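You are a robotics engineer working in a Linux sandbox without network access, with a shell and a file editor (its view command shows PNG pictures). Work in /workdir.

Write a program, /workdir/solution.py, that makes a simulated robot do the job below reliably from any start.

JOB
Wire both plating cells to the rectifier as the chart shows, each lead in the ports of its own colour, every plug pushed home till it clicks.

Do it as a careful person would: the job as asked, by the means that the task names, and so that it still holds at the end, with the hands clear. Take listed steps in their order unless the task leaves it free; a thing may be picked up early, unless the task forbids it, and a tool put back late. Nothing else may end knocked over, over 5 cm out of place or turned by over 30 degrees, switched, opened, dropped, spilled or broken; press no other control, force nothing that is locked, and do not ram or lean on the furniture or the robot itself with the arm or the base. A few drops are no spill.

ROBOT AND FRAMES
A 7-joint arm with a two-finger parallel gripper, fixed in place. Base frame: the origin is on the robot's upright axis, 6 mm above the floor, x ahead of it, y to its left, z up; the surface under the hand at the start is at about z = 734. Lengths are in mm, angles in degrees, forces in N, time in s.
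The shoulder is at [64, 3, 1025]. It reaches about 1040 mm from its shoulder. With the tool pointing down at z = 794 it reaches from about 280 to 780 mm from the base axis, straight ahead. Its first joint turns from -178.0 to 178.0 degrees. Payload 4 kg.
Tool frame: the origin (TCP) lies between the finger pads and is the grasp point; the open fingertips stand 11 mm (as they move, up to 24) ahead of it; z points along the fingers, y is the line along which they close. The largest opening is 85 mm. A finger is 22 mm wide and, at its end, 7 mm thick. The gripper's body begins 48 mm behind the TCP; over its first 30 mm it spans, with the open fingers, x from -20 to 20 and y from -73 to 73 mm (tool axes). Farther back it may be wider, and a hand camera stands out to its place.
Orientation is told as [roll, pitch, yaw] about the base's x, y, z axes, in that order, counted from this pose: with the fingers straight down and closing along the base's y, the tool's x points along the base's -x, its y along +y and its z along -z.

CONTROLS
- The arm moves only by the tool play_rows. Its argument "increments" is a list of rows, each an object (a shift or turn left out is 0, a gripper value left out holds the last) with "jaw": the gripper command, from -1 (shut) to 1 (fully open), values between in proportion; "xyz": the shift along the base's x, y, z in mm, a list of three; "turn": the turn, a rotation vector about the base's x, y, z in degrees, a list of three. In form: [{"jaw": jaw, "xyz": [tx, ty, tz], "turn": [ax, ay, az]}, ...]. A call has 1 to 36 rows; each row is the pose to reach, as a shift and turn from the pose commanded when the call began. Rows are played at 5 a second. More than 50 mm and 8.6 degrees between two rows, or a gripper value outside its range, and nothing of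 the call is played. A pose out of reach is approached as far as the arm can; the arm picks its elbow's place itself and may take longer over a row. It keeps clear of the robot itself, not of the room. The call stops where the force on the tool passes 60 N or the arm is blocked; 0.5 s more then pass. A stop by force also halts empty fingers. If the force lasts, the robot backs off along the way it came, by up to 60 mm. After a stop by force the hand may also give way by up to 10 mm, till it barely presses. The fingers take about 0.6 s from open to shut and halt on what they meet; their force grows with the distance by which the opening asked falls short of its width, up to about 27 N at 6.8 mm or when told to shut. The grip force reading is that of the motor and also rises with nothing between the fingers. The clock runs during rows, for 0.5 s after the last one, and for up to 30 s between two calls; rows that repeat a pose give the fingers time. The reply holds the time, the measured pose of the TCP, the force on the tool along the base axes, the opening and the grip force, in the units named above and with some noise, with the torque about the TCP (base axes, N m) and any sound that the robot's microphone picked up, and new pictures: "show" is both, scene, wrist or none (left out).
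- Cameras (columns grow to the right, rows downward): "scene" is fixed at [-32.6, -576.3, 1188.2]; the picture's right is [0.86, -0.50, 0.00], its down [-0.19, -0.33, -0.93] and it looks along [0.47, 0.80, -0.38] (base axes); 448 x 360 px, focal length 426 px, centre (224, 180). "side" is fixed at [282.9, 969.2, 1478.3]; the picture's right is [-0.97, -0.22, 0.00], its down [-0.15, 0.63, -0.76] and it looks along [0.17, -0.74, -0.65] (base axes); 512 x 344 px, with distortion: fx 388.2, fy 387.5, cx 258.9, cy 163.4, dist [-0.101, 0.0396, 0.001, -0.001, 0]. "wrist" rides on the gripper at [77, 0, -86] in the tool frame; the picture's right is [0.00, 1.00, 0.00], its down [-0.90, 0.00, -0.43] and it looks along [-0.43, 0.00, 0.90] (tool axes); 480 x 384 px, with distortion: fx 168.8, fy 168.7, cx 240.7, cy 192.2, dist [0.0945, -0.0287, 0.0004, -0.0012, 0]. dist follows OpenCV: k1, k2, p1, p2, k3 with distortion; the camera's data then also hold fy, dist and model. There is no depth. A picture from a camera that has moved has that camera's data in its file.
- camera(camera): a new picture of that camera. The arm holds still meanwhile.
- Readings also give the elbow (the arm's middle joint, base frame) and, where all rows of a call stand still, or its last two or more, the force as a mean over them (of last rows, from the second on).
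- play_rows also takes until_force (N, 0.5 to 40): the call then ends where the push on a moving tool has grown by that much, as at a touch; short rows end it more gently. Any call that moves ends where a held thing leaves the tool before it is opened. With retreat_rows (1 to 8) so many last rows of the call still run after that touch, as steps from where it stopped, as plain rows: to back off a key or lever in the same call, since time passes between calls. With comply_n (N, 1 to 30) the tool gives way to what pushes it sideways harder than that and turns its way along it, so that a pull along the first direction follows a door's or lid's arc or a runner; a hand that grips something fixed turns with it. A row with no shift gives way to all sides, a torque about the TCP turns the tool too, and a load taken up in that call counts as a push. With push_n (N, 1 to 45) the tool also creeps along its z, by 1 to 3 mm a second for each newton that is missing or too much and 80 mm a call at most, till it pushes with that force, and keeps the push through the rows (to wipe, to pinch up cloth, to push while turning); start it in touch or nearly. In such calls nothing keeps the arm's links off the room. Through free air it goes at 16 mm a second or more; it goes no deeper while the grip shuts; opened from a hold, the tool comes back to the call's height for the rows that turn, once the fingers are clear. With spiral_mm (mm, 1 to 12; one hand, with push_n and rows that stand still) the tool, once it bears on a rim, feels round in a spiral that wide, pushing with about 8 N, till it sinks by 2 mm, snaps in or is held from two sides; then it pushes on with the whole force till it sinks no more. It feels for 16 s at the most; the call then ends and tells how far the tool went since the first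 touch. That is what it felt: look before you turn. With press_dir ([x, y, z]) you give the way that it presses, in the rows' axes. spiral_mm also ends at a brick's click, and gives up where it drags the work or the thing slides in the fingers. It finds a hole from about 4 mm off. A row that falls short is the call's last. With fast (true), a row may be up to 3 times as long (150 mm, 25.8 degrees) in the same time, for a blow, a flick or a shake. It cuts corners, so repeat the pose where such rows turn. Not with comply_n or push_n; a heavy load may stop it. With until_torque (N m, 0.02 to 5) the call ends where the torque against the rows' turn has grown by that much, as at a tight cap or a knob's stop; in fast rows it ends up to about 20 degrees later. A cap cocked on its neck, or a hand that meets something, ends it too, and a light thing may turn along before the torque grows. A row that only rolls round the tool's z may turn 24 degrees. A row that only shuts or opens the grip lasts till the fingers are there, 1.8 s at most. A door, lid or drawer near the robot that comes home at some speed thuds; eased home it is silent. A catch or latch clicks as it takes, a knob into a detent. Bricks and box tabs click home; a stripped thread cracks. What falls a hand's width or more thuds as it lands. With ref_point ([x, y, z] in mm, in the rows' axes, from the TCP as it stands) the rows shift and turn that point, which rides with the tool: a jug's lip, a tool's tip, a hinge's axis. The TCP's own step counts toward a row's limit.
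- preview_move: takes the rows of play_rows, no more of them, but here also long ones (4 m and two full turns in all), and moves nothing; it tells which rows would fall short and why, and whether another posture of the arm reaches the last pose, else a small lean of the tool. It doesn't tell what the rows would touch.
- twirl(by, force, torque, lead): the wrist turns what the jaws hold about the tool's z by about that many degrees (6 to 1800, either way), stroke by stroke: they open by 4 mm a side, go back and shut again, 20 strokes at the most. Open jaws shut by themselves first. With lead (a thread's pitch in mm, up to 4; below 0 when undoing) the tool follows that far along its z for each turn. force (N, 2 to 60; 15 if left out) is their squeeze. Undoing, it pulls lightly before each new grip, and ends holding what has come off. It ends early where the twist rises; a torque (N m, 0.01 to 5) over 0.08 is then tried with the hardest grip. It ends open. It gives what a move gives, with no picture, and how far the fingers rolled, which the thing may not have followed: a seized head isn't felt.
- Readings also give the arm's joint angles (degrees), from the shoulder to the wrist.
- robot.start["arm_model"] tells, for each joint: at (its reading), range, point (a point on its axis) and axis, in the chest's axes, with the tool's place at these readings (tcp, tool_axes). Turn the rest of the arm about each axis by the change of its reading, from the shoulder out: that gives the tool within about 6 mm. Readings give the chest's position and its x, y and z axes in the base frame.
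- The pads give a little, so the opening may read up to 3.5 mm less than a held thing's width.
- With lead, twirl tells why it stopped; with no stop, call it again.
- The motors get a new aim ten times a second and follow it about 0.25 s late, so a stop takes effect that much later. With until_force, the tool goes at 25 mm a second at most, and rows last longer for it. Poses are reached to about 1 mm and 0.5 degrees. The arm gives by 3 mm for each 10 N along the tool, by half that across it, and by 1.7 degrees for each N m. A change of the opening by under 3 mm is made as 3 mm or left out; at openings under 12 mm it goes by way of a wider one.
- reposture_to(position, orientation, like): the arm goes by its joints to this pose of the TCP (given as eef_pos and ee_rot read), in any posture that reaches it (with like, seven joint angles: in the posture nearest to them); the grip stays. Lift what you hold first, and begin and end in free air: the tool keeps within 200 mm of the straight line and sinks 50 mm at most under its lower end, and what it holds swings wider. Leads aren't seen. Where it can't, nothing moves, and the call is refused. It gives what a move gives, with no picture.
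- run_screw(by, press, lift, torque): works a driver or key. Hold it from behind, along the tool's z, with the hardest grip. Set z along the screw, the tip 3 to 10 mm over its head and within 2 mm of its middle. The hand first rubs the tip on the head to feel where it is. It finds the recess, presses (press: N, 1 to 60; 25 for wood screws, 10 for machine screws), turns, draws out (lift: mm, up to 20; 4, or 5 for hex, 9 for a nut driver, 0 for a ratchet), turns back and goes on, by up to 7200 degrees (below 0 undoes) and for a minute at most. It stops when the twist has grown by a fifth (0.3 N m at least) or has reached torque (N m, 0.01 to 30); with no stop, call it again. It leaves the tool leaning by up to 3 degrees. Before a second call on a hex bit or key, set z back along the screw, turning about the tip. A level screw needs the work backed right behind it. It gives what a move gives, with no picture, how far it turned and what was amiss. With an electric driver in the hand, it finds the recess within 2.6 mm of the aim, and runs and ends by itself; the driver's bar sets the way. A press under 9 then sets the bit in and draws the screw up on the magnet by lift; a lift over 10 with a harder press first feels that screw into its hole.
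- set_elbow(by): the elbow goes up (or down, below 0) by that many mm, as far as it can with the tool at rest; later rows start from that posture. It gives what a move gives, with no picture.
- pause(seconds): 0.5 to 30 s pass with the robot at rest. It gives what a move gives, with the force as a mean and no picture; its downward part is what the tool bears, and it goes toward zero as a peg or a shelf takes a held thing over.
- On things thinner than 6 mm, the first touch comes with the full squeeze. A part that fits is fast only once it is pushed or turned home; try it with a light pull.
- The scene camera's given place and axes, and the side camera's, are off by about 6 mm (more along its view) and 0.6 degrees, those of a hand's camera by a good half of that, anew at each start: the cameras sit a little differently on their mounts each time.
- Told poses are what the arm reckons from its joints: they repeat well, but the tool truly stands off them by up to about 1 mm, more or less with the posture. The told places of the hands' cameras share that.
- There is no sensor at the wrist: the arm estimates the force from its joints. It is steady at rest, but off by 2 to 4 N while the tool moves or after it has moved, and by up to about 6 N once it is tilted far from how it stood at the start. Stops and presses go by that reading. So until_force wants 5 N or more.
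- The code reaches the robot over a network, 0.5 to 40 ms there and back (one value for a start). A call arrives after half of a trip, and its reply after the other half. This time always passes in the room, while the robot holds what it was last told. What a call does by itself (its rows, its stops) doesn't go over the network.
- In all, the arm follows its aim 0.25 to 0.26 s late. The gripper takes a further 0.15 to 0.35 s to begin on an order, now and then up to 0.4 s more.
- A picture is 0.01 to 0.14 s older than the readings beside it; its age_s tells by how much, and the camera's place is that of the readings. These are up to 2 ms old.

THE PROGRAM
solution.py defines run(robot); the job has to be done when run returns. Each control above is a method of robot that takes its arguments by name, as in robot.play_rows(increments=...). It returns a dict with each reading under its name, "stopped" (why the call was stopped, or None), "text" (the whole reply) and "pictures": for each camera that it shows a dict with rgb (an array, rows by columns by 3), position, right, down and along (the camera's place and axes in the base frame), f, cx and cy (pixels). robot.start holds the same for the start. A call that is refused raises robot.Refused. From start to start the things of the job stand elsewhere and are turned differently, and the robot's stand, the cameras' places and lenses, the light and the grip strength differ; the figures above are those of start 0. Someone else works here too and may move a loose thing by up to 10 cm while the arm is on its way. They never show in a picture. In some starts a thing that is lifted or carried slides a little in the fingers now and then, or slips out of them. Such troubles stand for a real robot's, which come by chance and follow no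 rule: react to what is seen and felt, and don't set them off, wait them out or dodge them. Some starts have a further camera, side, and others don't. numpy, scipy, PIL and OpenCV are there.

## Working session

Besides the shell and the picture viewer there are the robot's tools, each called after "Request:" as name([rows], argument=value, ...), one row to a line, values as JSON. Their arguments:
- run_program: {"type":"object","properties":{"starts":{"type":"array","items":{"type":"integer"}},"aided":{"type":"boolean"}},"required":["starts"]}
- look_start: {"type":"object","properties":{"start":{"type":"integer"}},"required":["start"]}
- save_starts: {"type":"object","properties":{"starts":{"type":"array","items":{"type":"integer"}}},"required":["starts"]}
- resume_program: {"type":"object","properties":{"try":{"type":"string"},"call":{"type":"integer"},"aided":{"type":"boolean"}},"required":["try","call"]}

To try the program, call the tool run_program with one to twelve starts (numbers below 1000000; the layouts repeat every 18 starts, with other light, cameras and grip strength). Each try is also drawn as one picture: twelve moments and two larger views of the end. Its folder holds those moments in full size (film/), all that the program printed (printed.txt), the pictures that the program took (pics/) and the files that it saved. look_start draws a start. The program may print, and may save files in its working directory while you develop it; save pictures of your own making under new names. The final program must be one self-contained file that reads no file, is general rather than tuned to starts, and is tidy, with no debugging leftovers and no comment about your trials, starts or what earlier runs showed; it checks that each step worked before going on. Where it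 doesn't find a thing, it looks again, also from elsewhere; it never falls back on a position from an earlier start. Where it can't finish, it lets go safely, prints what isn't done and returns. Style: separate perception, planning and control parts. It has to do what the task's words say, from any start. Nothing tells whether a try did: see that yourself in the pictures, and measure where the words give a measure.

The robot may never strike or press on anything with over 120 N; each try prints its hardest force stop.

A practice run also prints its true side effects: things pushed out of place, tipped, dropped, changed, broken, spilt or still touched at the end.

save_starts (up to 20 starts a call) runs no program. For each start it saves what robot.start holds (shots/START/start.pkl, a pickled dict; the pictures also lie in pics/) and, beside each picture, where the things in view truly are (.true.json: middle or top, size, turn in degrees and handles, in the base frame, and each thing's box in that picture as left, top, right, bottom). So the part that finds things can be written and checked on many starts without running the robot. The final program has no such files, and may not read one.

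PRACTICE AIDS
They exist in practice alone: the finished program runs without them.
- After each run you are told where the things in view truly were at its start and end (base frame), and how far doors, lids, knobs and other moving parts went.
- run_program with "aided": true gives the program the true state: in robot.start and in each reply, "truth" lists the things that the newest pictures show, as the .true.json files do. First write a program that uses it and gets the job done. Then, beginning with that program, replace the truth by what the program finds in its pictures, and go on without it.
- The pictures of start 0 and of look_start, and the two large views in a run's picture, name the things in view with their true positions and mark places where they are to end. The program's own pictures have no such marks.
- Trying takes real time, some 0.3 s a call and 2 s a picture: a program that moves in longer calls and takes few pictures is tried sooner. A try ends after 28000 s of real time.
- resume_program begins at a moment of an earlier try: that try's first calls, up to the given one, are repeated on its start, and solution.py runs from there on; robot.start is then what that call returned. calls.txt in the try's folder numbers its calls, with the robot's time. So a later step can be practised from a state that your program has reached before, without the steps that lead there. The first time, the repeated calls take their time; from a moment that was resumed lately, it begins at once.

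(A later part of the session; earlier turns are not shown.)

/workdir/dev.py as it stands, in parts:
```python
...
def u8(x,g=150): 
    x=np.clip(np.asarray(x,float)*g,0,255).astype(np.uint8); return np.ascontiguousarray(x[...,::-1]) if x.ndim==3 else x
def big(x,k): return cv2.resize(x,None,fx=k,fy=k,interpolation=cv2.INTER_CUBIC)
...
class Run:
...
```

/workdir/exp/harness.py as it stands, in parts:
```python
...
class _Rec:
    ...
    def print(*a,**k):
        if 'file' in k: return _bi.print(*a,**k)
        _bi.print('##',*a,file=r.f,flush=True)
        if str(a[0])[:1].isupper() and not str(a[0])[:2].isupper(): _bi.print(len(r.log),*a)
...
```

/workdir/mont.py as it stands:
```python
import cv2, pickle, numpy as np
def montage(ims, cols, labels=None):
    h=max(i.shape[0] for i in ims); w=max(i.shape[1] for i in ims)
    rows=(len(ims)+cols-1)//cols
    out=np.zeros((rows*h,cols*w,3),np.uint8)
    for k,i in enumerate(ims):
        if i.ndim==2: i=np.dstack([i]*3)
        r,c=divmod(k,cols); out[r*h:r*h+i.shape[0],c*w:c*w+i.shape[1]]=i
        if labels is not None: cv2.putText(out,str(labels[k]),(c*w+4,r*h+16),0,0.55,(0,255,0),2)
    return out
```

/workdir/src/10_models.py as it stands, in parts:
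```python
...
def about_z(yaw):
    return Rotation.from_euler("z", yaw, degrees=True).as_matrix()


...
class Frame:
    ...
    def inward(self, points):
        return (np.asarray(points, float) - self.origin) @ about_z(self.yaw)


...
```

View /workdir/v/a.png

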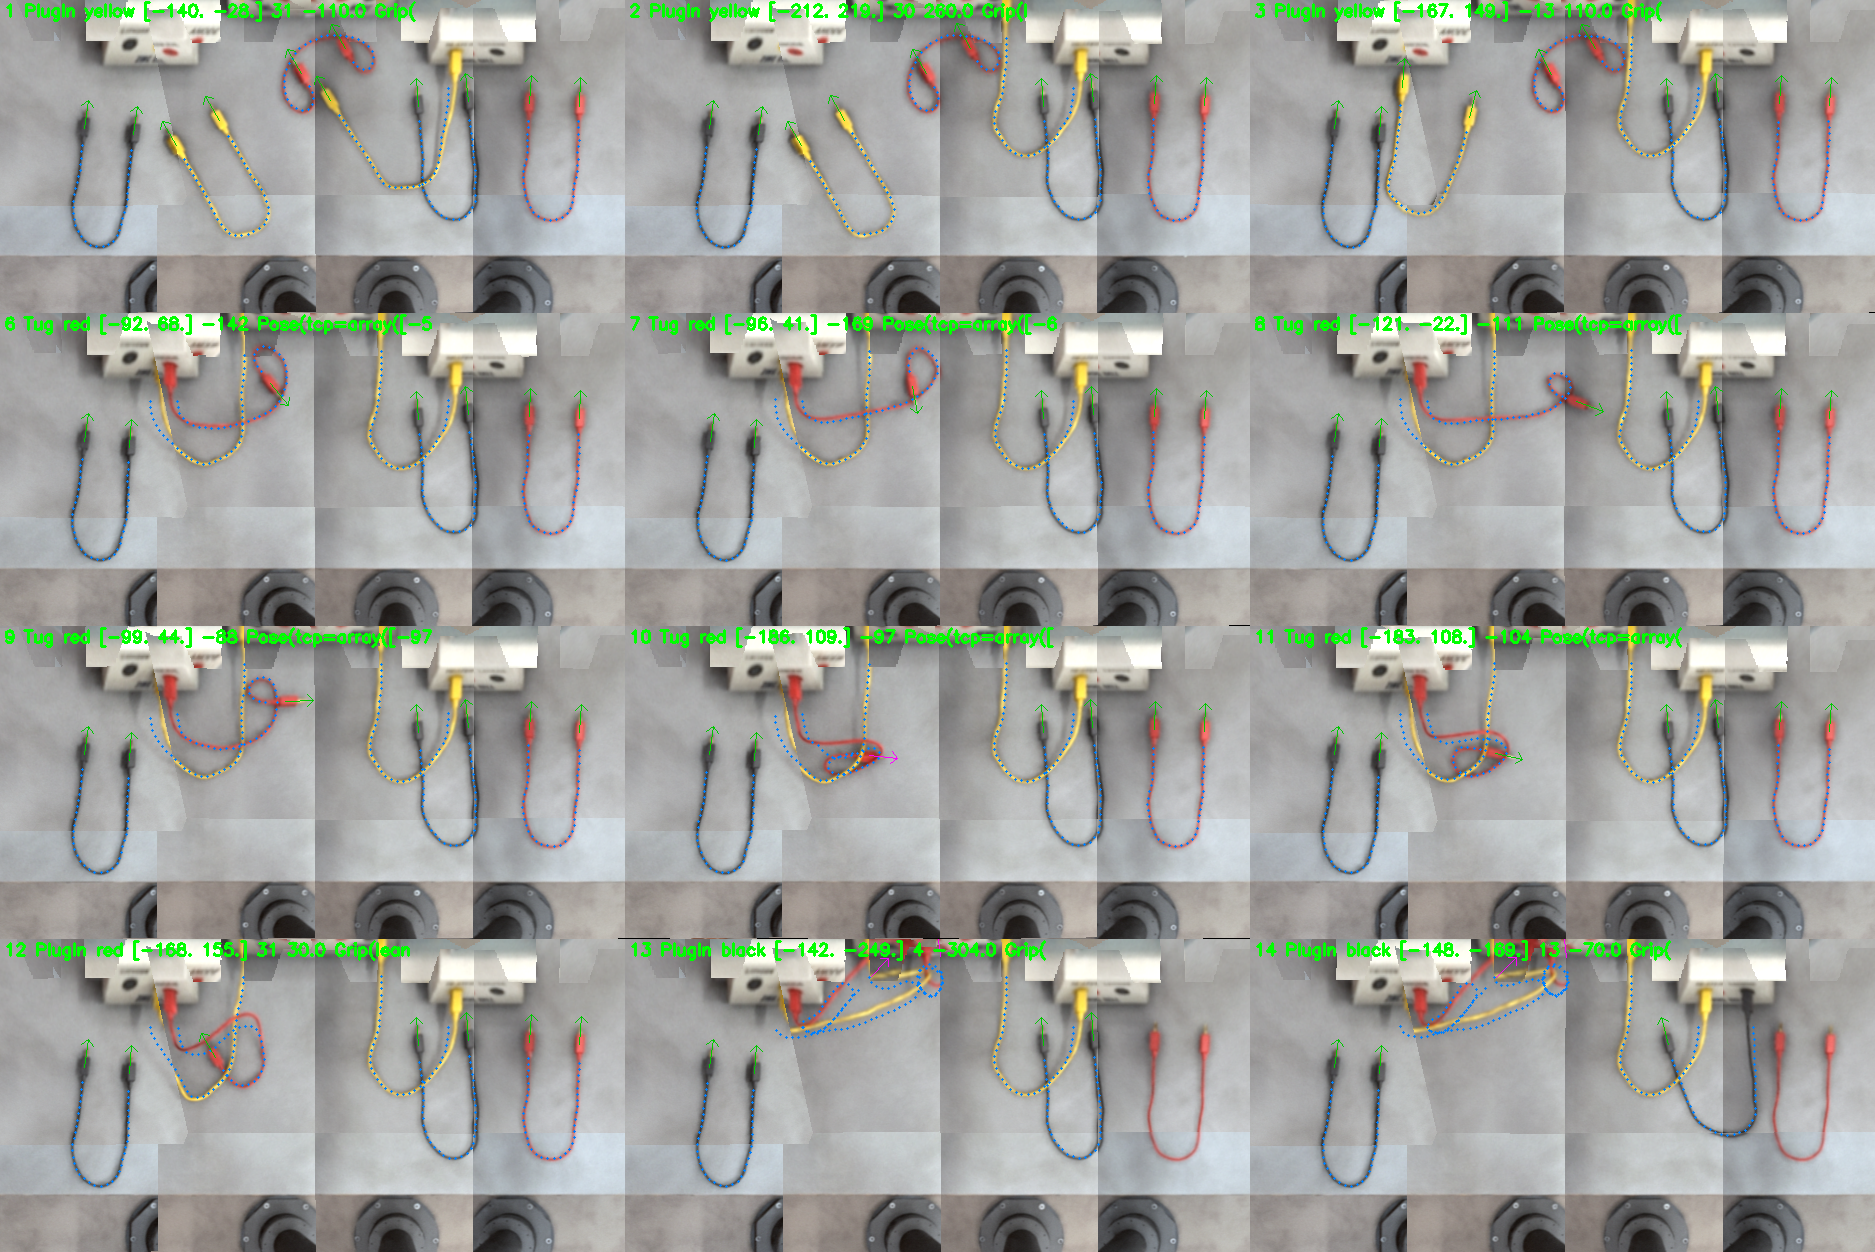

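View /workdir/v/b.png

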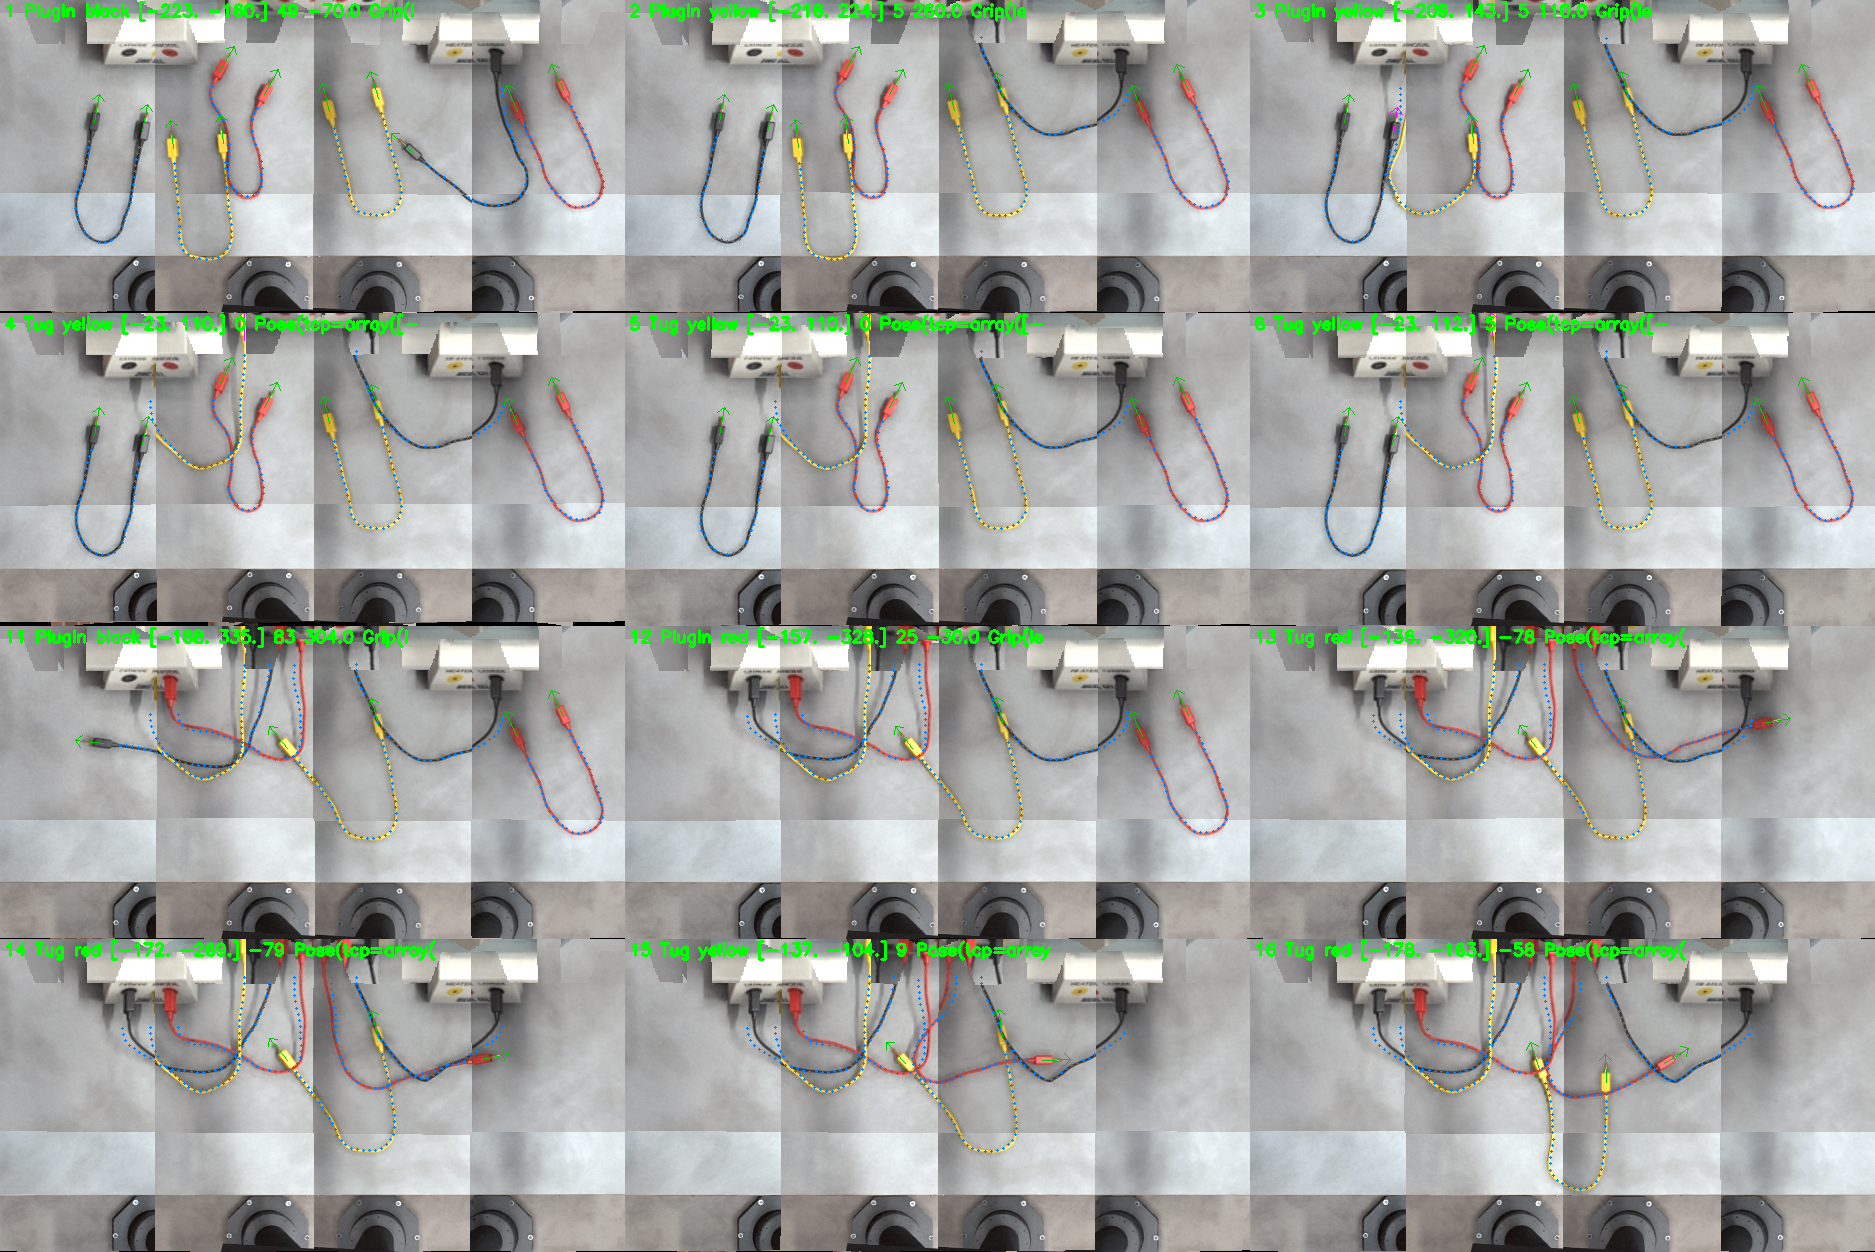

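```bash
cd /workdir && cat > tr.sh <<'E'
#!/bin/sh
# tr.sh run from to
awk -v a=$2 -v b=$3 '/^[0-9]/{n=$1} n>=a&&n<=b' /workdir/runs/$1/trace.txt | grep -v '^## leads' | sed "s/the force on the tool changed by as much as was.*/TOUCH/; s/until_force/uf/; s/stopped in //; s/, / /g; s/np.float64//g; s/\([0-9]\.[0-9]\)[0-9]*/\1/g" | cut -c1-190
E
chmod +x tr.sh; ./tr.sh 008_start7 131 148; echo; ./tr.sh 008_start1 286 302; echo; ./tr.sh 008_start2 108 118; echo; ./tr.sh 008_start2 336 353; echo; ./tr.sh 008_start7 414 426; echo; ./tr.sh 008_start0 495 501
```

```text
131 camera
132 227.7  [521.3 212.0 952.5] [0.0 -0.1 3.4] F [-0.4 -0.8 0.7] w 23.7 0.1 q [3 36 -37 81 -158 -70 -39]  
133 camera
## STEP 3 PlugIn yellow [-209.  143.] 5 110.0 Grip(lean=10.0 along=-3.0 above_bench=5.0 opening=24.0)
134 242.5  [437.1 224.7 836.4] [0.0 -10.5 8.0] F [-0.3 -0.4 -0.7] w 23.7 0.1 q [14 32 -28 114 -143 -33 -60]  
135 camera
## close 0.9 [-1.1  0.3  0. ] 0
136 243.5  [435.3 225.1 798.6] [0.0 -10.4 8.1] F [-0.1 0.8 0.8] w 23.7 0.0 q [18 36 -22 116 -137 -27 -66]  
137 245.2 {'uf': 8.0} [436.4 225.1 776.3] [0.0 -10.4 8.0] F [-0.3 1.4 1.4] w 23.7 0.1 q [21 38 -19 117 -134 -23 -69]  
138 246.9  [436.5 225.0 776.4] [0.0 -10.5 8.0] F [0.0 1.1 2.0] w 14.1 44.9 q [21 38 -19 117 -134 -23 -69]  
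139 249.8  [606.9 201.6 810.2] [0.1 -10.8 3.4] F [0.0 0.3 0.4] w 14.1 44.6 q [6 48 -27 87 -144 -43 -45]  
140 camera
141 250.8  [610.8 202.4 809.0] [0.0 -10.6 3.4] F [-6.3 -1.5 1.1] w 14.1 45.3 q [6 49 -27 86 -145 -44 -45]  
142 251.5  [610.8 202.4 809.2] [0.0 -10.4 3.4] F [-6.0 -1.5 0.1] w 14.1 45.0 q [6 49 -27 86 -145 -44 -45]  
143 253.8 {'uf': 11.0} [617.4 202.9 809.1] [0.1 -10.5 3.3] F [-1.4 0.2 -1.7] w 14.1 44.4 q [6 49 -28 84 -145 -45 -44] row 9: TOUCH
## probe [-0.2 -0.4 -0.3] [-1.4  0.3 -1.7]
144 254.5  [617.2 203.0 808.8] [-0.2 -10.9 3.3] F [1.5 0.3 -3.7] w 14.1 45.2 q [6 49 -27 85 -144 -44 -45]  
145 271.6 {'push_n': 10.0 'spiral_mm': 6.0} [618.4 200.9 808.1] [4.4 -10.8 3.0] F [-12.3 1.9 12.1] w 14.1 44.8 q [1 50 -31 86 -145 -42 -42]  {'the tool went since the first touch': [0.9 -2.4
## spiral [ 0.8 -2.7 -1.1] [-12.2   2.6  12.1]
## Trying again: the pin did not find the yellow port of the zinc channel.
146 273.0 {'uf': 15.0} [613.3 202.8 807.0] [0.2 -11.6 2.9] F [-8.1 -0.8 2.3] w 14.1 45.0 q [6 49 -28 87 -143 -43 -47] row 4: TOUCH
147 274.8  [617.3 202.4 807.2] [-0.1 -12.0 2.9] F [0.8 0.3 -0.3] w 23.7 0.1 q [6 49 -27 86 -142 -43 -47]  
148 275.7  [617.7 202.5 841.6] [-0.1 -12.0 2.9] F [0.1 0.5 -1.0] w 23.7 0.0 q [5 46 -30 84 -144 -47 -45]  

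286 478.1  [522.6 -5.6 951.1] [0.4 -0.2 35.2] F [1.2 -0.5 -0.2] w 24.0 0.1 q [-30 33 -46 90 -155 -67 14]  
287 camera
## STEP 8 PlugIn black [-239. -154.] -7 -304.0 Grip(lean=28.0 along=-4.0 above_bench=1.2 opening=24.0)
288 489.6  [423.9 204.0 831.5] [0.2 -28.2 28.3] F [0.1 -0.9 0.9] w 24.0 0.0 q [44 26 19 138 -144 14 -38]  
289 camera
## close 0.6 [-5.5  2.2  0. ] 6
290 490.7  [418.6 201.6 793.9] [0.2 -28.1 34.2] F [0.1 -0.7 0.9] w 24.0 0.0 q [43 34 22 141 -143 26 -31]  
291 492.4 {'uf': 8.0} [418.9 201.8 772.0] [0.2 -28.1 34.2] F [0.0 -0.2 1.0] w 24.0 0.1 q [44 39 24 141 -145 32 -30]  
292 494.2  [418.9 201.8 772.2] [0.2 -28.1 34.1] F [0.2 -0.4 1.7] w 14.0 37.3 q [44 39 24 141 -145 32 -30]  
293 497.4  [604.4 144.8 806.8] [0.2 -28.5 35.2] F [-1.4 -0.2 -1.7] w 14.0 38.0 q [-18 48 -40 109 -108 -15 -37]  
294 camera
295 498.4  [607.9 148.8 805.6] [0.4 -28.3 35.2] F [-3.7 -2.6 0.0] w 14.0 37.9 q [-18 48 -41 108 -109 -16 -36]  
296 499.1  [609.8 146.9 804.4] [0.4 -28.2 35.2] F [-4.0 -2.4 0.6] w 14.4 37.4 q [-19 49 -41 107 -110 -16 -36]  
297 500.8 {'uf': 11.0} [609.5 147.6 804.8] [0.1 -28.1 35.0] F [-2.0 -0.8 -0.9] w 14.4 37.5 q [-18 48 -40 108 -109 -16 -36] row 6: TOUCH
## probe [-7.9  0.  -0.4] [-2.1  0.5 -0.9]
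298 501.7  [611.1 147.5 805.2] [0.1 -28.0 35.2] F [-11.3 -6.4 2.8] w 14.4 37.9 q [-18 49 -41 107 -110 -17 -35]  
299 508.6 {'push_n': 10.0 'spiral_mm': 6.0} [615.3 150.4 808.8] [-1.1 -28.4 35.5] F [-1.5 0.8 -1.0] w 14.0 38.0 q [-16 48 -39 107 -108 -16 -38] row 4: it sank and bears again or is held from
## spiral [-1.4 -0.6  3.8] [-0.8  1.5 -1. ]
## Trying again: the pin did not find the black port of the nickel cell.
300 513.1 {'uf': 15.0} [566.6 116.1 774.6] [-0.1 -28.4 35.5] F [0.6 0.7 2.0] w 14.0 37.9 q [1 42 -5 118 -110 12 -40]  
301 514.8  [566.6 116.1 774.6] [-0.1 -28.4 35.5] F [0.5 0.9 0.9] w 24.0 0.0 q [0 42 -6 118 -110 12 -40]  
302 516.4  [566.1 116.0 838.3] [0.2 -27.9 35.3] F [-1.2 -0.6 -0.8] w 24.0 0.1 q [-28 43 -48 115 -111 -18 -33]  

108 camera
## STEP 2 PlugIn yellow [-212.  219.] 30 260.0 Grip(lean=20.0 along=-4.0 above_bench=1.2 opening=24.0)
109 191.4  [436.1 390.6 824.6] [-0.1 -20.5 34.7] F [0.5 -1.1 -0.7] w 24.1 0.2 q [22 44 -41 106 -113 -35 -71]  
110 camera
## close 0.9 [-2.5  0.4  0. ] 0
111 193.2  [435.5 389.7 786.6] [-0.1 -20.3 34.5] F [0.7 -0.1 -0.4] w 24.1 0.0 q [26 47 -36 107 -106 -31 -78]  
112 194.9 {'uf': 8.0} [434.8 389.4 763.9] [-0.1 -20.2 34.6] F [1.7 0.8 -0.6] w 24.1 0.2 q [28 49 -32 108 -102 -28 -83]  
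113 197.4  [435.4 388.9 765.1] [-0.2 -20.3 34.5] F [2.5 -1.4 1.5] w 14.0 33.8 q [28 48 -32 108 -102 -28 -83]  
114 199.8  [518.9 445.1 799.3] [0.0 -20.6 4.5] F [0.9 -0.8 0.0] w 0.0 27.2 q [34 55 -32 80 -122 -50 -86] row 9: the held thing left the tool; the commanded pose is  
## Trying again: the arm did not get through: row 9: the held thing left the tool; the commanded pose is now the measured one.
115 204.2 {'uf': 15.0} [459.0 440.6 766.8] [0.0 -20.6 4.5] F [-0.1 -1.9 1.8] w 0.0 27.0 q [40 54 -28 90 -118 -44 -99]  
116 205.9  [459.1 440.6 766.9] [0.0 -20.6 4.5] F [-0.3 -2.0 2.0] w 24.1 0.1 q [40 54 -28 90 -118 -44 -99]  
117 207.2  [459.2 440.2 831.1] [0.1 -20.6 4.5] F [0.1 -1.6 -0.7] w 24.1 0.1 q [37 48 -32 88 -124 -50 -92]  
118 208.6  [355.3 551.4 942.5] [0.0 0.0 4.4] F [1.4 -1.1 -0.5] w 24.1 0.1 q [47 55 -44 50 -145 -86 -74]  

336 573.6  [354.5 551.1 941.8] [0.2 0.6 4.2] F [0.8 -0.5 0.0] w 23.5 0.1 q [50 52 -31 50 -156 -83 -69]  
337 camera
## STEP 11 Tug red [-183.  108.] -104 Pose(tcp=array([-197.2  175.7   24.6]) yaw=11.8 lean=0.0) Pose(tcp=array([-272.2  305.6   24.6]) yaw=11.8 lean=0.0)
338 586.6  [465.2 354.8 820.1] [0.3 0.4 16.2] F [1.5 -0.5 -1.0] w 15.7 0.0 q [22 50 -34 83 -150 -57 -48]  
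339 587.5  [465.6 354.1 781.5] [0.2 0.5 16.2] F [1.8 -2.0 0.2] w 15.7 0.0 q [23 53 -33 85 -148 -52 -49]  
340 589.2 {'uf': 8.0} [464.7 354.5 760.2] [0.3 0.4 16.3] F [1.1 -1.4 0.1] w 15.7 0.1 q [23 55 -32 86 -146 -50 -50]  
341 590.9  [464.7 354.4 760.3] [0.3 0.4 16.3] F [1.2 -1.4 0.2] w 2.8 34.2 q [23 55 -32 86 -146 -50 -50]  
342 595.3 {'uf': 12.0} [433.8 409.8 773.6] [-0.4 -0.4 16.0] F [5.4 -1.4 0.4] w 2.8 33.8 q [31 54 -30 82 -148 -52 -55] row 20: TOUCH
## Trying again: the arm did not get through: row 20: TOUCH
343 596.6  [434.7 409.9 773.8] [0.3 -0.3 15.9] F [5.5 -1.8 0.8] w 24.9 0.0 q [31 54 -31 82 -148 -52 -55]  
344 597.7  [437.2 409.5 829.3] [0.2 -0.6 15.7] F [8.2 -0.9 -3.8] w 24.4 0.2 q [30 50 -33 80 -150 -58 -53]  
345 599.9  [453.8 378.9 873.2] [4.7 -7.5 7.6] F [10.6 4.3 -3.7] w 24.4 0.1 q [24 40 -33 90 -150 -49 -60] row 4: the force on the tool passed its limit at 84 N (the  {'stops so far': '1 the h
## Trying again: the arm did not get through: row 4: the force on the tool passed its limit at 84 N (the readings are from after the stop); the commanded pose is now the measured one.
346 601.2  [453.9 379.6 872.7] [0.0 -7.3 7.7] F [9.9 2.3 -6.7] w 24.1 0.1 q [28 42 -31 86 -149 -55 -62]  {'stops so far': '1 the hardest at 84 N'}
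347 601.9  [453.9 379.6 872.7] [0.0 -7.3 7.7] F [9.9 2.2 -6.7] w 24.1 0.0 q [28 42 -31 86 -149 -55 -62]  {'stops so far': '1 the hardest at 84 N'}
348 603.9  [457.4 372.6 883.0] [4.4 -9.0 3.8] F [11.1 5.0 -11.8] w 24.9 0.0 q [25 39 -32 91 -150 -49 -64] row 3: the force on the tool passed its limit at 80 N (the  {'stops so far': '2 the 
## Trying again: the arm did not get through: row 3: the force on the tool passed its limit at 80 N (the readings are from after the stop); the commanded pose is now the measured one.
349 605.1  [457.9 372.7 882.6] [0.4 -8.7 4.0] F [9.7 3.1 -8.9] w 24.4 0.0 q [28 40 -30 87 -148 -54 -65]  {'stops so far': '2 the hardest at 84 N'}
350 605.9  [457.9 372.6 882.6] [0.4 -8.7 4.0] F [9.8 3.0 -8.8] w 24.4 0.1 q [28 40 -30 87 -149 -54 -65]  {'stops so far': '2 the hardest at 84 N'}
351 607.8  [456.5 365.7 884.9] [3.3 -8.5 2.4] F [1.4 -2.9 -1.0] w 24.9 0.5 q [25 38 -32 90 -150 -51 -65] row 3: the force on the tool passed its limit at 83 N (the  {'stops so far': '3 the h
## Trying again: the arm did not get through: row 3: the force on the tool passed its limit at 83 N (the readings are from after the stop); the commanded pose is now the measured one.
352 609.1  [456.2 365.1 887.4] [0.1 -8.1 2.6] F [3.6 0.5 1.1] w 23.5 0.1 q [27 39 -31 87 -149 -56 -66]  {'stops so far': '3 the hardest at 84 N'}
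353 609.8  [456.3 365.1 887.5] [0.1 -8.1 2.6] F [3.6 0.5 1.2] w 23.5 0.1 q [27 39 -31 87 -149 -56 -66]  {'stops so far': '3 the hardest at 84 N'}

414 camera
## STEP 13 Tug red [-136. -320.] -78 Pose(tcp=array([-156.6 -235.7   24.6]) yaw=-70.9 lean=0.0) Pose(tcp=array([-262.6 -129.6   24.6]) yaw=-70.9 lean=0.0)
415 723.0  [517.8 -149.0 833.4] [0.1 -0.3 -67.5] F [0.4 -0.2 0.8] w 15.7 0.0 q [-34 40 -25 96 -158 -48 -68]  
416 724.7  [518.5 -149.1 793.7] [0.1 -0.3 -67.5] F [0.2 -0.9 0.5] w 15.7 0.1 q [-33 44 -23 98 -156 -43 -70]  
417 726.4 {'uf': 8.0} [518.9 -149.1 771.8] [0.1 -0.2 -67.5] F [0.3 -0.1 1.6] w 15.7 0.0 q [-32 46 -22 98 -155 -40 -71]  
418 728.3  [518.9 -149.1 771.9] [0.1 -0.2 -68.0] F [0.7 0.3 0.9] w 1.9 44.4 q [-32 46 -22 98 -155 -40 -71]  
419 732.8 {'uf': 12.0} [471.1 -104.9 786.5] [0.5 -0.9 -67.9] F [4.6 -1.7 0.7] w 1.9 44.8 q [-29 39 -22 111 -154 -34 -77] row 20: TOUCH
## Trying again: the arm did not get through: row 20: TOUCH
420 735.0  [470.9 -105.5 785.1] [-0.2 -0.3 -67.9] F [5.9 -2.5 1.3] w 25.0 0.1 q [-29 40 -22 110 -155 -35 -77]  
421 736.1  [471.6 -106.7 837.5] [0.0 -0.4 -67.8] F [8.1 -4.5 -4.0] w 25.0 0.0 q [-32 34 -26 107 -158 -43 -73]  
422 738.0  [480.7 -80.6 893.0] [6.0 -9.4 -31.1] F [2.5 -0.7 0.7] w 24.0 0.1 q [-43 26 -40 113 -155 -37 -43] row 7: the arm was blocked; the commanded pose is now the m {'stops so far': 1}
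## Trying again: the arm did not get through: row 7: the arm was blocked; the commanded pose is now the measured one.
423 739.3  [480.4 -80.6 894.1] [0.2 -9.6 -31.1] F [0.9 1.0 0.1] w 24.0 0.1 q [-35 26 -36 112 -151 -42 -50]  {'stops so far': 1}
424 740.0  [480.4 -80.6 894.1] [0.2 -9.6 -31.1] F [1.2 0.8 0.0] w 24.0 0.1 q [-35 26 -36 112 -151 -42 -50]  {'stops so far': 1}
425 741.7  [376.3 -45.5 954.3] [-0.2 -0.1 3.4] F [0.1 0.4 0.9] w 24.0 0.2 q [-55 16 -57 115 -164 -57 -6]  {'stops so far': 1}
426 camera

495 857.6 {'uf': 12.0} [454.4 83.9 762.9] [-0.3 0.4 0.4] F [0.1 -0.9 1.8] w 3.2 27.1 q [-31 79 -86 113 -99 -82 -80]  {'stops so far': 2}
496 859.3  [454.5 83.7 762.7] [-0.5 0.1 0.0] F [1.1 0.3 0.7] w 24.0 0.0 q [-31 79 -86 113 -98 -82 -81]  {'stops so far': 2}
497 860.7  [454.3 83.1 828.6] [-0.5 0.0 0.0] F [0.3 -0.7 0.3] w 24.3 0.0 q [-32 73 -92 111 -107 -86 -78]  {'stops so far': 2}
498 862.1  [459.9 90.3 906.5] [-3.1 -14.9 -1.2] F [4.5 -2.7 1.4] w 24.3 0.0 q [-32 63 -100 118 -104 -88 -90] row 4: the arm was blocked; the commanded pose is now the m {'stops so far': 3}
## Trying again: the arm did not get through: row 4: the arm was blocked; the commanded pose is now the measured one.
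499 863.4  [457.6 90.3 907.7] [0.4 -14.6 -0.9] F [1.6 -1.2 1.8] w 24.3 0.0 q [-35 64 -102 119 -104 -87 -88]  {'stops so far': 3}
500 864.1  [457.7 90.3 907.7] [0.4 -14.6 -0.9] F [1.6 -1.2 1.8] w 24.3 0.0 q [-35 64 -102 119 -104 -87 -88]  {'stops so far': 3}
501 865.3  [347.4 114.1 942.9] [0.8 -0.1 0.7] F [0.6 0.5 1.1] w 24.3 0.1 q [-32 60 -110 118 -125 -90 -91]  {'stops so far': 3}
```

```bash
cd /workdir && cat > held.py <<'E'
from dev import *
# pictures taken with a plug in the hand, with its true pose in the hand
ims=[];labs=[]
for d in sorted(glob.glob('runs/'+sys.argv[1])):
    r=Run(d[5:]); o=[]
    for v in r.V:
        if not 11<v.opening<17: continue
        tcp,ax=v.tool; T=[t for t in v.truth or [] if 'plug' in t['name'] and np.linalg.norm(t['centre']-tcp)<45]
        s=''
        if T:
            t=min(T,key=lambda t:np.linalg.norm(t['centre']-tcp)); e=(t['centre']-tcp)@about_z(r.bench.frame.yaw); s='%.0f,%.0f,%d'%(e[0],r.bench.frame.inward(t['centre'])[2],t['tilt'])
        o.append(f'{v.call}:{s}')
        ims.append(big(u8(v.rgb[150:250,215:265],170),2.2)); labs.append(d[14:]+':%d'%v.call)
    print(d[5:],*o)
cv2.imwrite('v/a.png',montage(ims[:85],17,labs))
E
python held.py '008_*'
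```

```text
008_start0 50:17,40,90 80:15,41,90 110:16,40,90 140:16,41,90 170:29,48,116 216:17,39,90 293:17,42,101 347:15,40,91 377: 407: 437:16,39,90 467:13,40,92 523:18,41,90
008_start1 53:17,40,90 83:16,41,90 113:17,41,90 143:17,41,90 173:16,41,90 203:18,41,90 234: 264: 294:28,42,90 325:18,40,90 401:20,40,90 431:13,39,90 461:17,39,90
008_start12 50:15,40,93 81:16,40,92 111:15,39,90 141:15,40,90 172:15,40,93 225:17,39,90 255: 408: 438:21,37,89 491:24,37,89
008_start14 50:16,39,90 80:15,40,90 110:15,39,90 140:15,39,90 170:16,40,90 200:15,40,90 230:12,39,90 260:16,40,90 291:
008_start15 53:18,40,90 83:17,40,90 113:16,41,90 143:16,40,90 174:18,40,93 205:18,40,90 235:17,40,93 265:18,40,90 295:17,40,91 325:23,40,90 355: 408:
008_start2 53:16,40,93 85:18,41,91 140:16,40,90 170:20,40,90 200:15,40,90 376:11,42,90 406:17,42,90 436:18,42,90
008_start3 53:17,40,90 83:16,41,90 113:13,40,90 143:15,40,90 173:18,40,90 226:19,39,90 256: 286: 385:17,40,90 438:19,39,90 468:14,39,90 498:19,40,90
008_start7 50:20,42,90 80:19,42,90 110:17,41,90 140:21,41,91 240:18,43,90 270:17,43,90 300:18,43,90 330:20,42,90 360:18,43,90 391:
```

View /workdir/v/a.png

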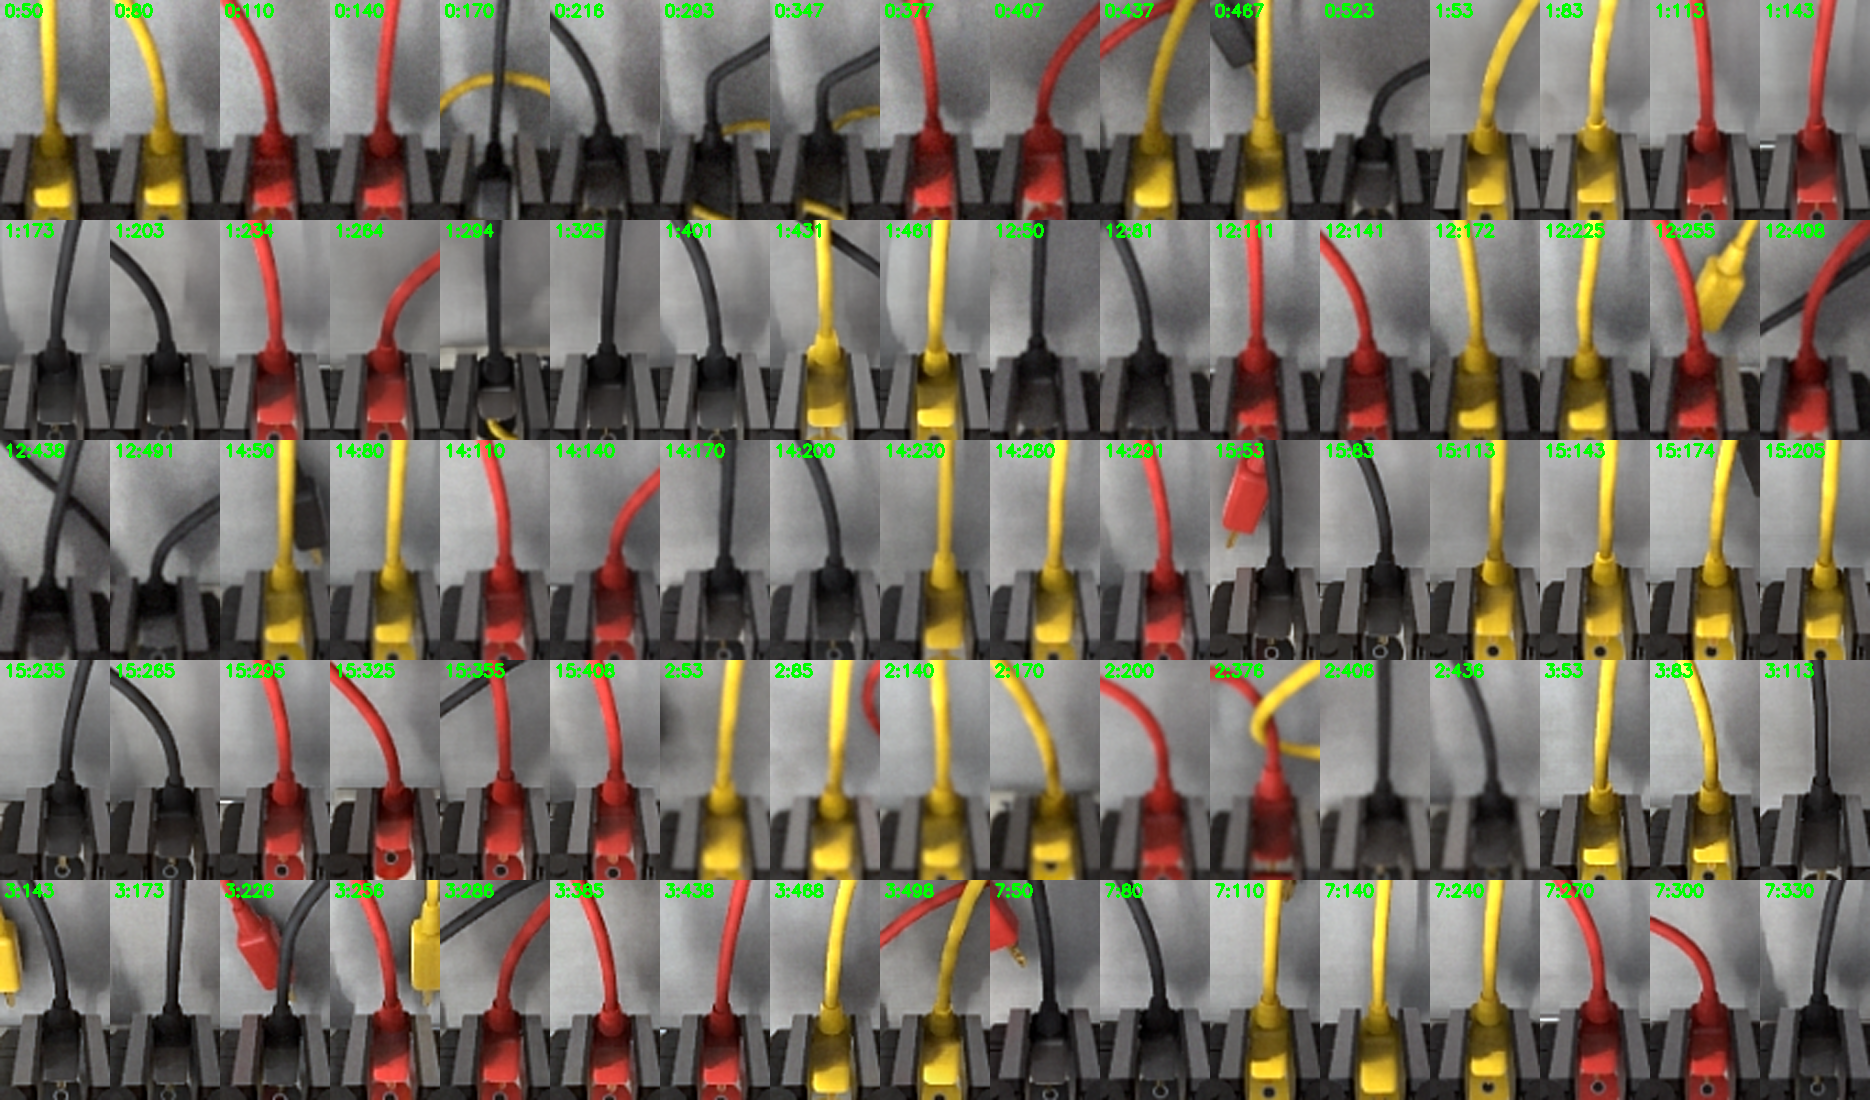

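```bash
cd /workdir && cat > solution.py <<'E'
def run(robot):
    for c in ('wrist','scene','side'):
        try: robot.camera(camera=c)
        except robot.Refused: pass
    r=robot.play_rows(increments=[{"jaw":0.2}]*4,show='wrist'); print(r['width'],r['contact_force'])
E
grep -h "^## push" runs/008_start*/trace.txt | awk '{printf "%s  |", $0} NR%3==0{print ""}' | sed 's/## push//g' | head -24
```

```text
 [12.8  0.3  0.3] [-16.1  -5.2   5.7] ['snap']  | [13.8 -0.1 -0.4] [-9.6 -3.1  4.9] ['snap']  | [13.8 -0.1 -0.2] [-10.7  -5.6   4.5] ['snap']  |
 [13.3 -0.  -0.2] [-15.3  -5.5   4.8] ['snap']  | [10.7 -0.3 -0.5] [-21.1  -5.2   0.6] []  | [12.7  0.1 -2.8] [-26.1  -7.8   1.6] []  |
 [12.7  0.9 -3.6] [-27.9  -8.6   3.1] []  | [12.8  1.4 -5.1] [-28.6  -8.6   4. ] []  | [13.6  2.  -8. ] [-29.2  -8.4   3.4] []  |
 [ 11.7   3.2 -10.3] [-5.3 -1.2  3.1] []  | [ 12.1   4.2 -11.2] [-16.6  -4.8   5.5] []  | [ 12.8   4.7 -11.8] [-29.3  -7.4   8.9] []  |
 [ 13.    6.3 -13.4] [-31.9  -8.6   8.1] []  | [ 12.6   7.8 -15.2] [-33.5  -8.8   8.8] []  | [ 12.5   9.6 -16.8] [-32.6  -7.6   8.9] []  |
 [ 11.5  11.2 -18.1] [-5.5 -0.2  4.2] []  | [19.2 -0.1 -1.1] [1.2 0.8 2.6] []  | [ 9.5  0.6 -0.2] [-22.1 -12.2   6.9] []  |
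 [13.9  0.6 -1.2] [-26.6 -14.4   7. ] ['snap']  | [13.6  0.5 -0.3] [-18.6  -6.8   6.4] ['snap']  | [13.3 -0.  -1. ] [-18.4  -4.3   5. ] ['snap']  |
 [13.2  0.8  0.3] [-16.2   1.    4.5] ['snap']  | [13.4  1.   0. ] [-18.1  -0.2   7.2] ['snap']  | [13.4  0.  -1. ] [-18.4  -3.7   5.9] ['snap']  |
 [13.2  0.2 -0.2] [-14.    0.7   4. ] ['snap']  | [12.9 -0.  -0. ] [-18.7   1.7   6.3] ['snap']  | [12.8  0.2 -0.2] [-20.1  -0.3   8.9] ['snap']  |
 [12.7  0.4 -0. ] [-17.8  -4.4   3.3] ['snap']  | [13.7  0.1 -0.2] [-16.5  -2.2   4.2] ['snap']  | [12.8  0.2 -0.2] [-20.1  -3.    4.5] ['snap']  |
 [7.  0.3 0.1] [-17.4  -8.4   5.5] []  | [12.   0.8 -0.4] [-31.1 -12.6   9.5] ['snap']  | [13.9 -0.1 -0.1] [-17.5  -1.9   4.2] ['snap']  |
 [13.8  0.1 -0.1] [-12.7   0.6   3.4] ['snap']  | [10.8 -0.2 -0.3] [-16.8   2.3   4.9] ['snap']  | [10.3  0.3 -0.6] [-28.9  -0.6   7.3] ['snap']  |
 [11.8  0.6 -0.1] [-18.5  -5.6   3.5] ['snap']  | [12.9  0.2  0.1] [-23.4  -5.1   5.9] ['snap']  | [ 9.4  0.2 -1.2] [-24.8   3.    7.2] []  |
 [13.5 -0.2 -1.7] [-33.5   2.4  12. ] ['snap']  | [12.7  0.  -0.9] [-21.8   0.4   8.5] ['snap']  | [14.4  0.2 -0.1] [-13.9  -0.    5.4] ['snap']  |
 [10.1 -0.  -0.2] [-21.8  -4.3   9.4] []  | [13.8  0.1 -0.6] [-31.3  -4.2  10.9] ['snap']  | [12.4  0.3 -1.1] [-19.4  -3.8   5.6] ['snap']  |
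 [11.6  0.2  0.1] [-15.4  -2.7   6.5] ['snap']  | [13.7 -0.1 -0.2] [-16.6  -0.4   7.4] ['snap']  | [14.1  0.5  0.1] [-13.2   1.3   6.5] ['snap']  |
 [10.8  0.7 -0.3] [-20.5  -3.8   6.4] ['snap']  | [ 9.6  0.5 -0.3] [-25.1  -0.7   8.8] ['snap']  | [13.1  0.4  0.1] [-16.4  -2.6   7.3] ['snap']  |
 [12.6  0.6 -0.2] [-18.9  -1.9   4.2] ['snap']  | [13.6  0.5 -0.3] [-13.1  -1.    5.2] ['snap']  | [12.9  0.2  0.4] [-16.1   2.2   5.7] ['snap']  |
 [11.8 -0.3  0. ] [-17.6   4.9   6. ] ['snap']  | [12.9  0.2 -0. ] [-17.2   2.5   4.8] ['snap']  | [13.   0.4 -0. ] [-15.9   4.4   6.9] ['snap']  |
 [ 7.6 -0.3  0.4] [-16.6   2.    5.6] []  | [12.5 -0.4 -0.9] [-24.7   1.8   7.6] ['snap']  | [13.5  0.2 -0.2] [-10.8   1.5   2.3] ['snap']  |
 [11.8 -0.4 -0.7] [-24.6  -2.6   6.7] ['snap']  | [12.9 -0.5 -0.3] [-21.   -3.8   3.5] ['snap']  | [13.8 -0.3 -0.3] [-13.9  -2.3   4.7] ['snap']  |
 [ 8.7 -0.3 -0.2] [-19.5  -4.    6.1] []  | [13.4 -0.3 -1.5] [-29.2  -1.2   7.5] ['snap']  | [11.   0.3 -1.4] [-20.1  -6.5   5.1] []  |
 [12.9  0.4 -1.4] [-29.7  -9.3   9.3] ['snap']  | [12.9 -0.2 -0.1] [-18.2  -5.7   5.8] ['snap']  | [12.8  0.  -0.7] [-21.6  -4.3   4.3] ['snap']  |
 [12.1  0.1  0. ] [-20.6  -7.7   6. ] ['snap']  | [14.4 -0.2 -0.2] [-16.7  -3.6   6.4] ['snap']  | [13.5  0.1 -0.1] [-15.5  -5.2   2.9] ['snap']  |
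```

Request:
resume_program(try="008_start2", call=344)

```text
start 2: the program ran to its end; ended at 599 s after 4 calls; force stops 0; side effects: none; picture: runs/009_start2/film.png
truly, at the start (base frame, mm): black lead middle [350.0, 510.0, 739.0]; black plug middle [467.0, 544.0, 743.0], turned -93.0 degrees; black plug middle [463.0, 464.0, 743.0], turned -93.0 degrees; yellow lead middle [378.0, 301.0, 739.0]; yellow plug middle [450.0, 399.0, 743.0], turned -56.0 degrees; yellow plug middle [495.0, 333.0, 743.0], turned -56.0 degrees; red lead middle [589.0, 172.0, 739.0]; red plug middle [579.0, 207.0, 743.0], turned -56.0 degrees; red plug middle [623.0, 141.0, 743.0], turned -56.0 degrees; yellow lead middle [425.0, 116.0, 739.0]; yellow plug middle [540.0, 158.0, 743.0], turned -89.0 degrees; yellow plug middle [541.0, 78.0, 743.0], turned -89.0 degrees; black lead middle [435.0, -42.0, 739.0]; black plug middle [543.0, 16.0, 743.0], turned -81.0 degrees; black plug middle [555.0, -63.0, 743.0], turned -81.0 degrees; red lead middle [445.0, -204.0, 739.0]
truly, at the end (base frame, mm): black lead middle [352.0, 505.0, 739.0]; black plug middle [467.0, 544.0, 743.0], turned -93.0 degrees; black plug middle [465.0, 472.0, 743.0], turned -80.0 degrees; yellow lead middle [507.0, 347.0, 756.0]; yellow plug middle [563.0, 447.0, 776.0], turned -86.0 degrees; yellow plug middle [654.0, 303.0, 776.0], turned -86.0 degrees; red lead middle [545.0, 296.0, 753.0]; red plug middle [558.0, 250.0, 743.0], turned 152.0 degrees; red plug middle [566.0, 403.0, 776.0], turned -86.0 degrees; yellow lead middle [526.0, 43.0, 756.0]; yellow plug middle [670.0, 84.0, 776.0], turned -86.0 degrees; yellow plug middle [596.0, -28.0, 775.0], turned -86.0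 degrees; black lead middle [435.0, -42.0, 739.0]; black plug middle [543.0, 16.0, 743.0], turned -81.0 degrees; black plug middle [555.0, -63.0, 743.0], turned -81.0 degrees; red lead middle [445.0, -204.0, 739.0]
50.7 [1.6, -0.2, -1.1]
```

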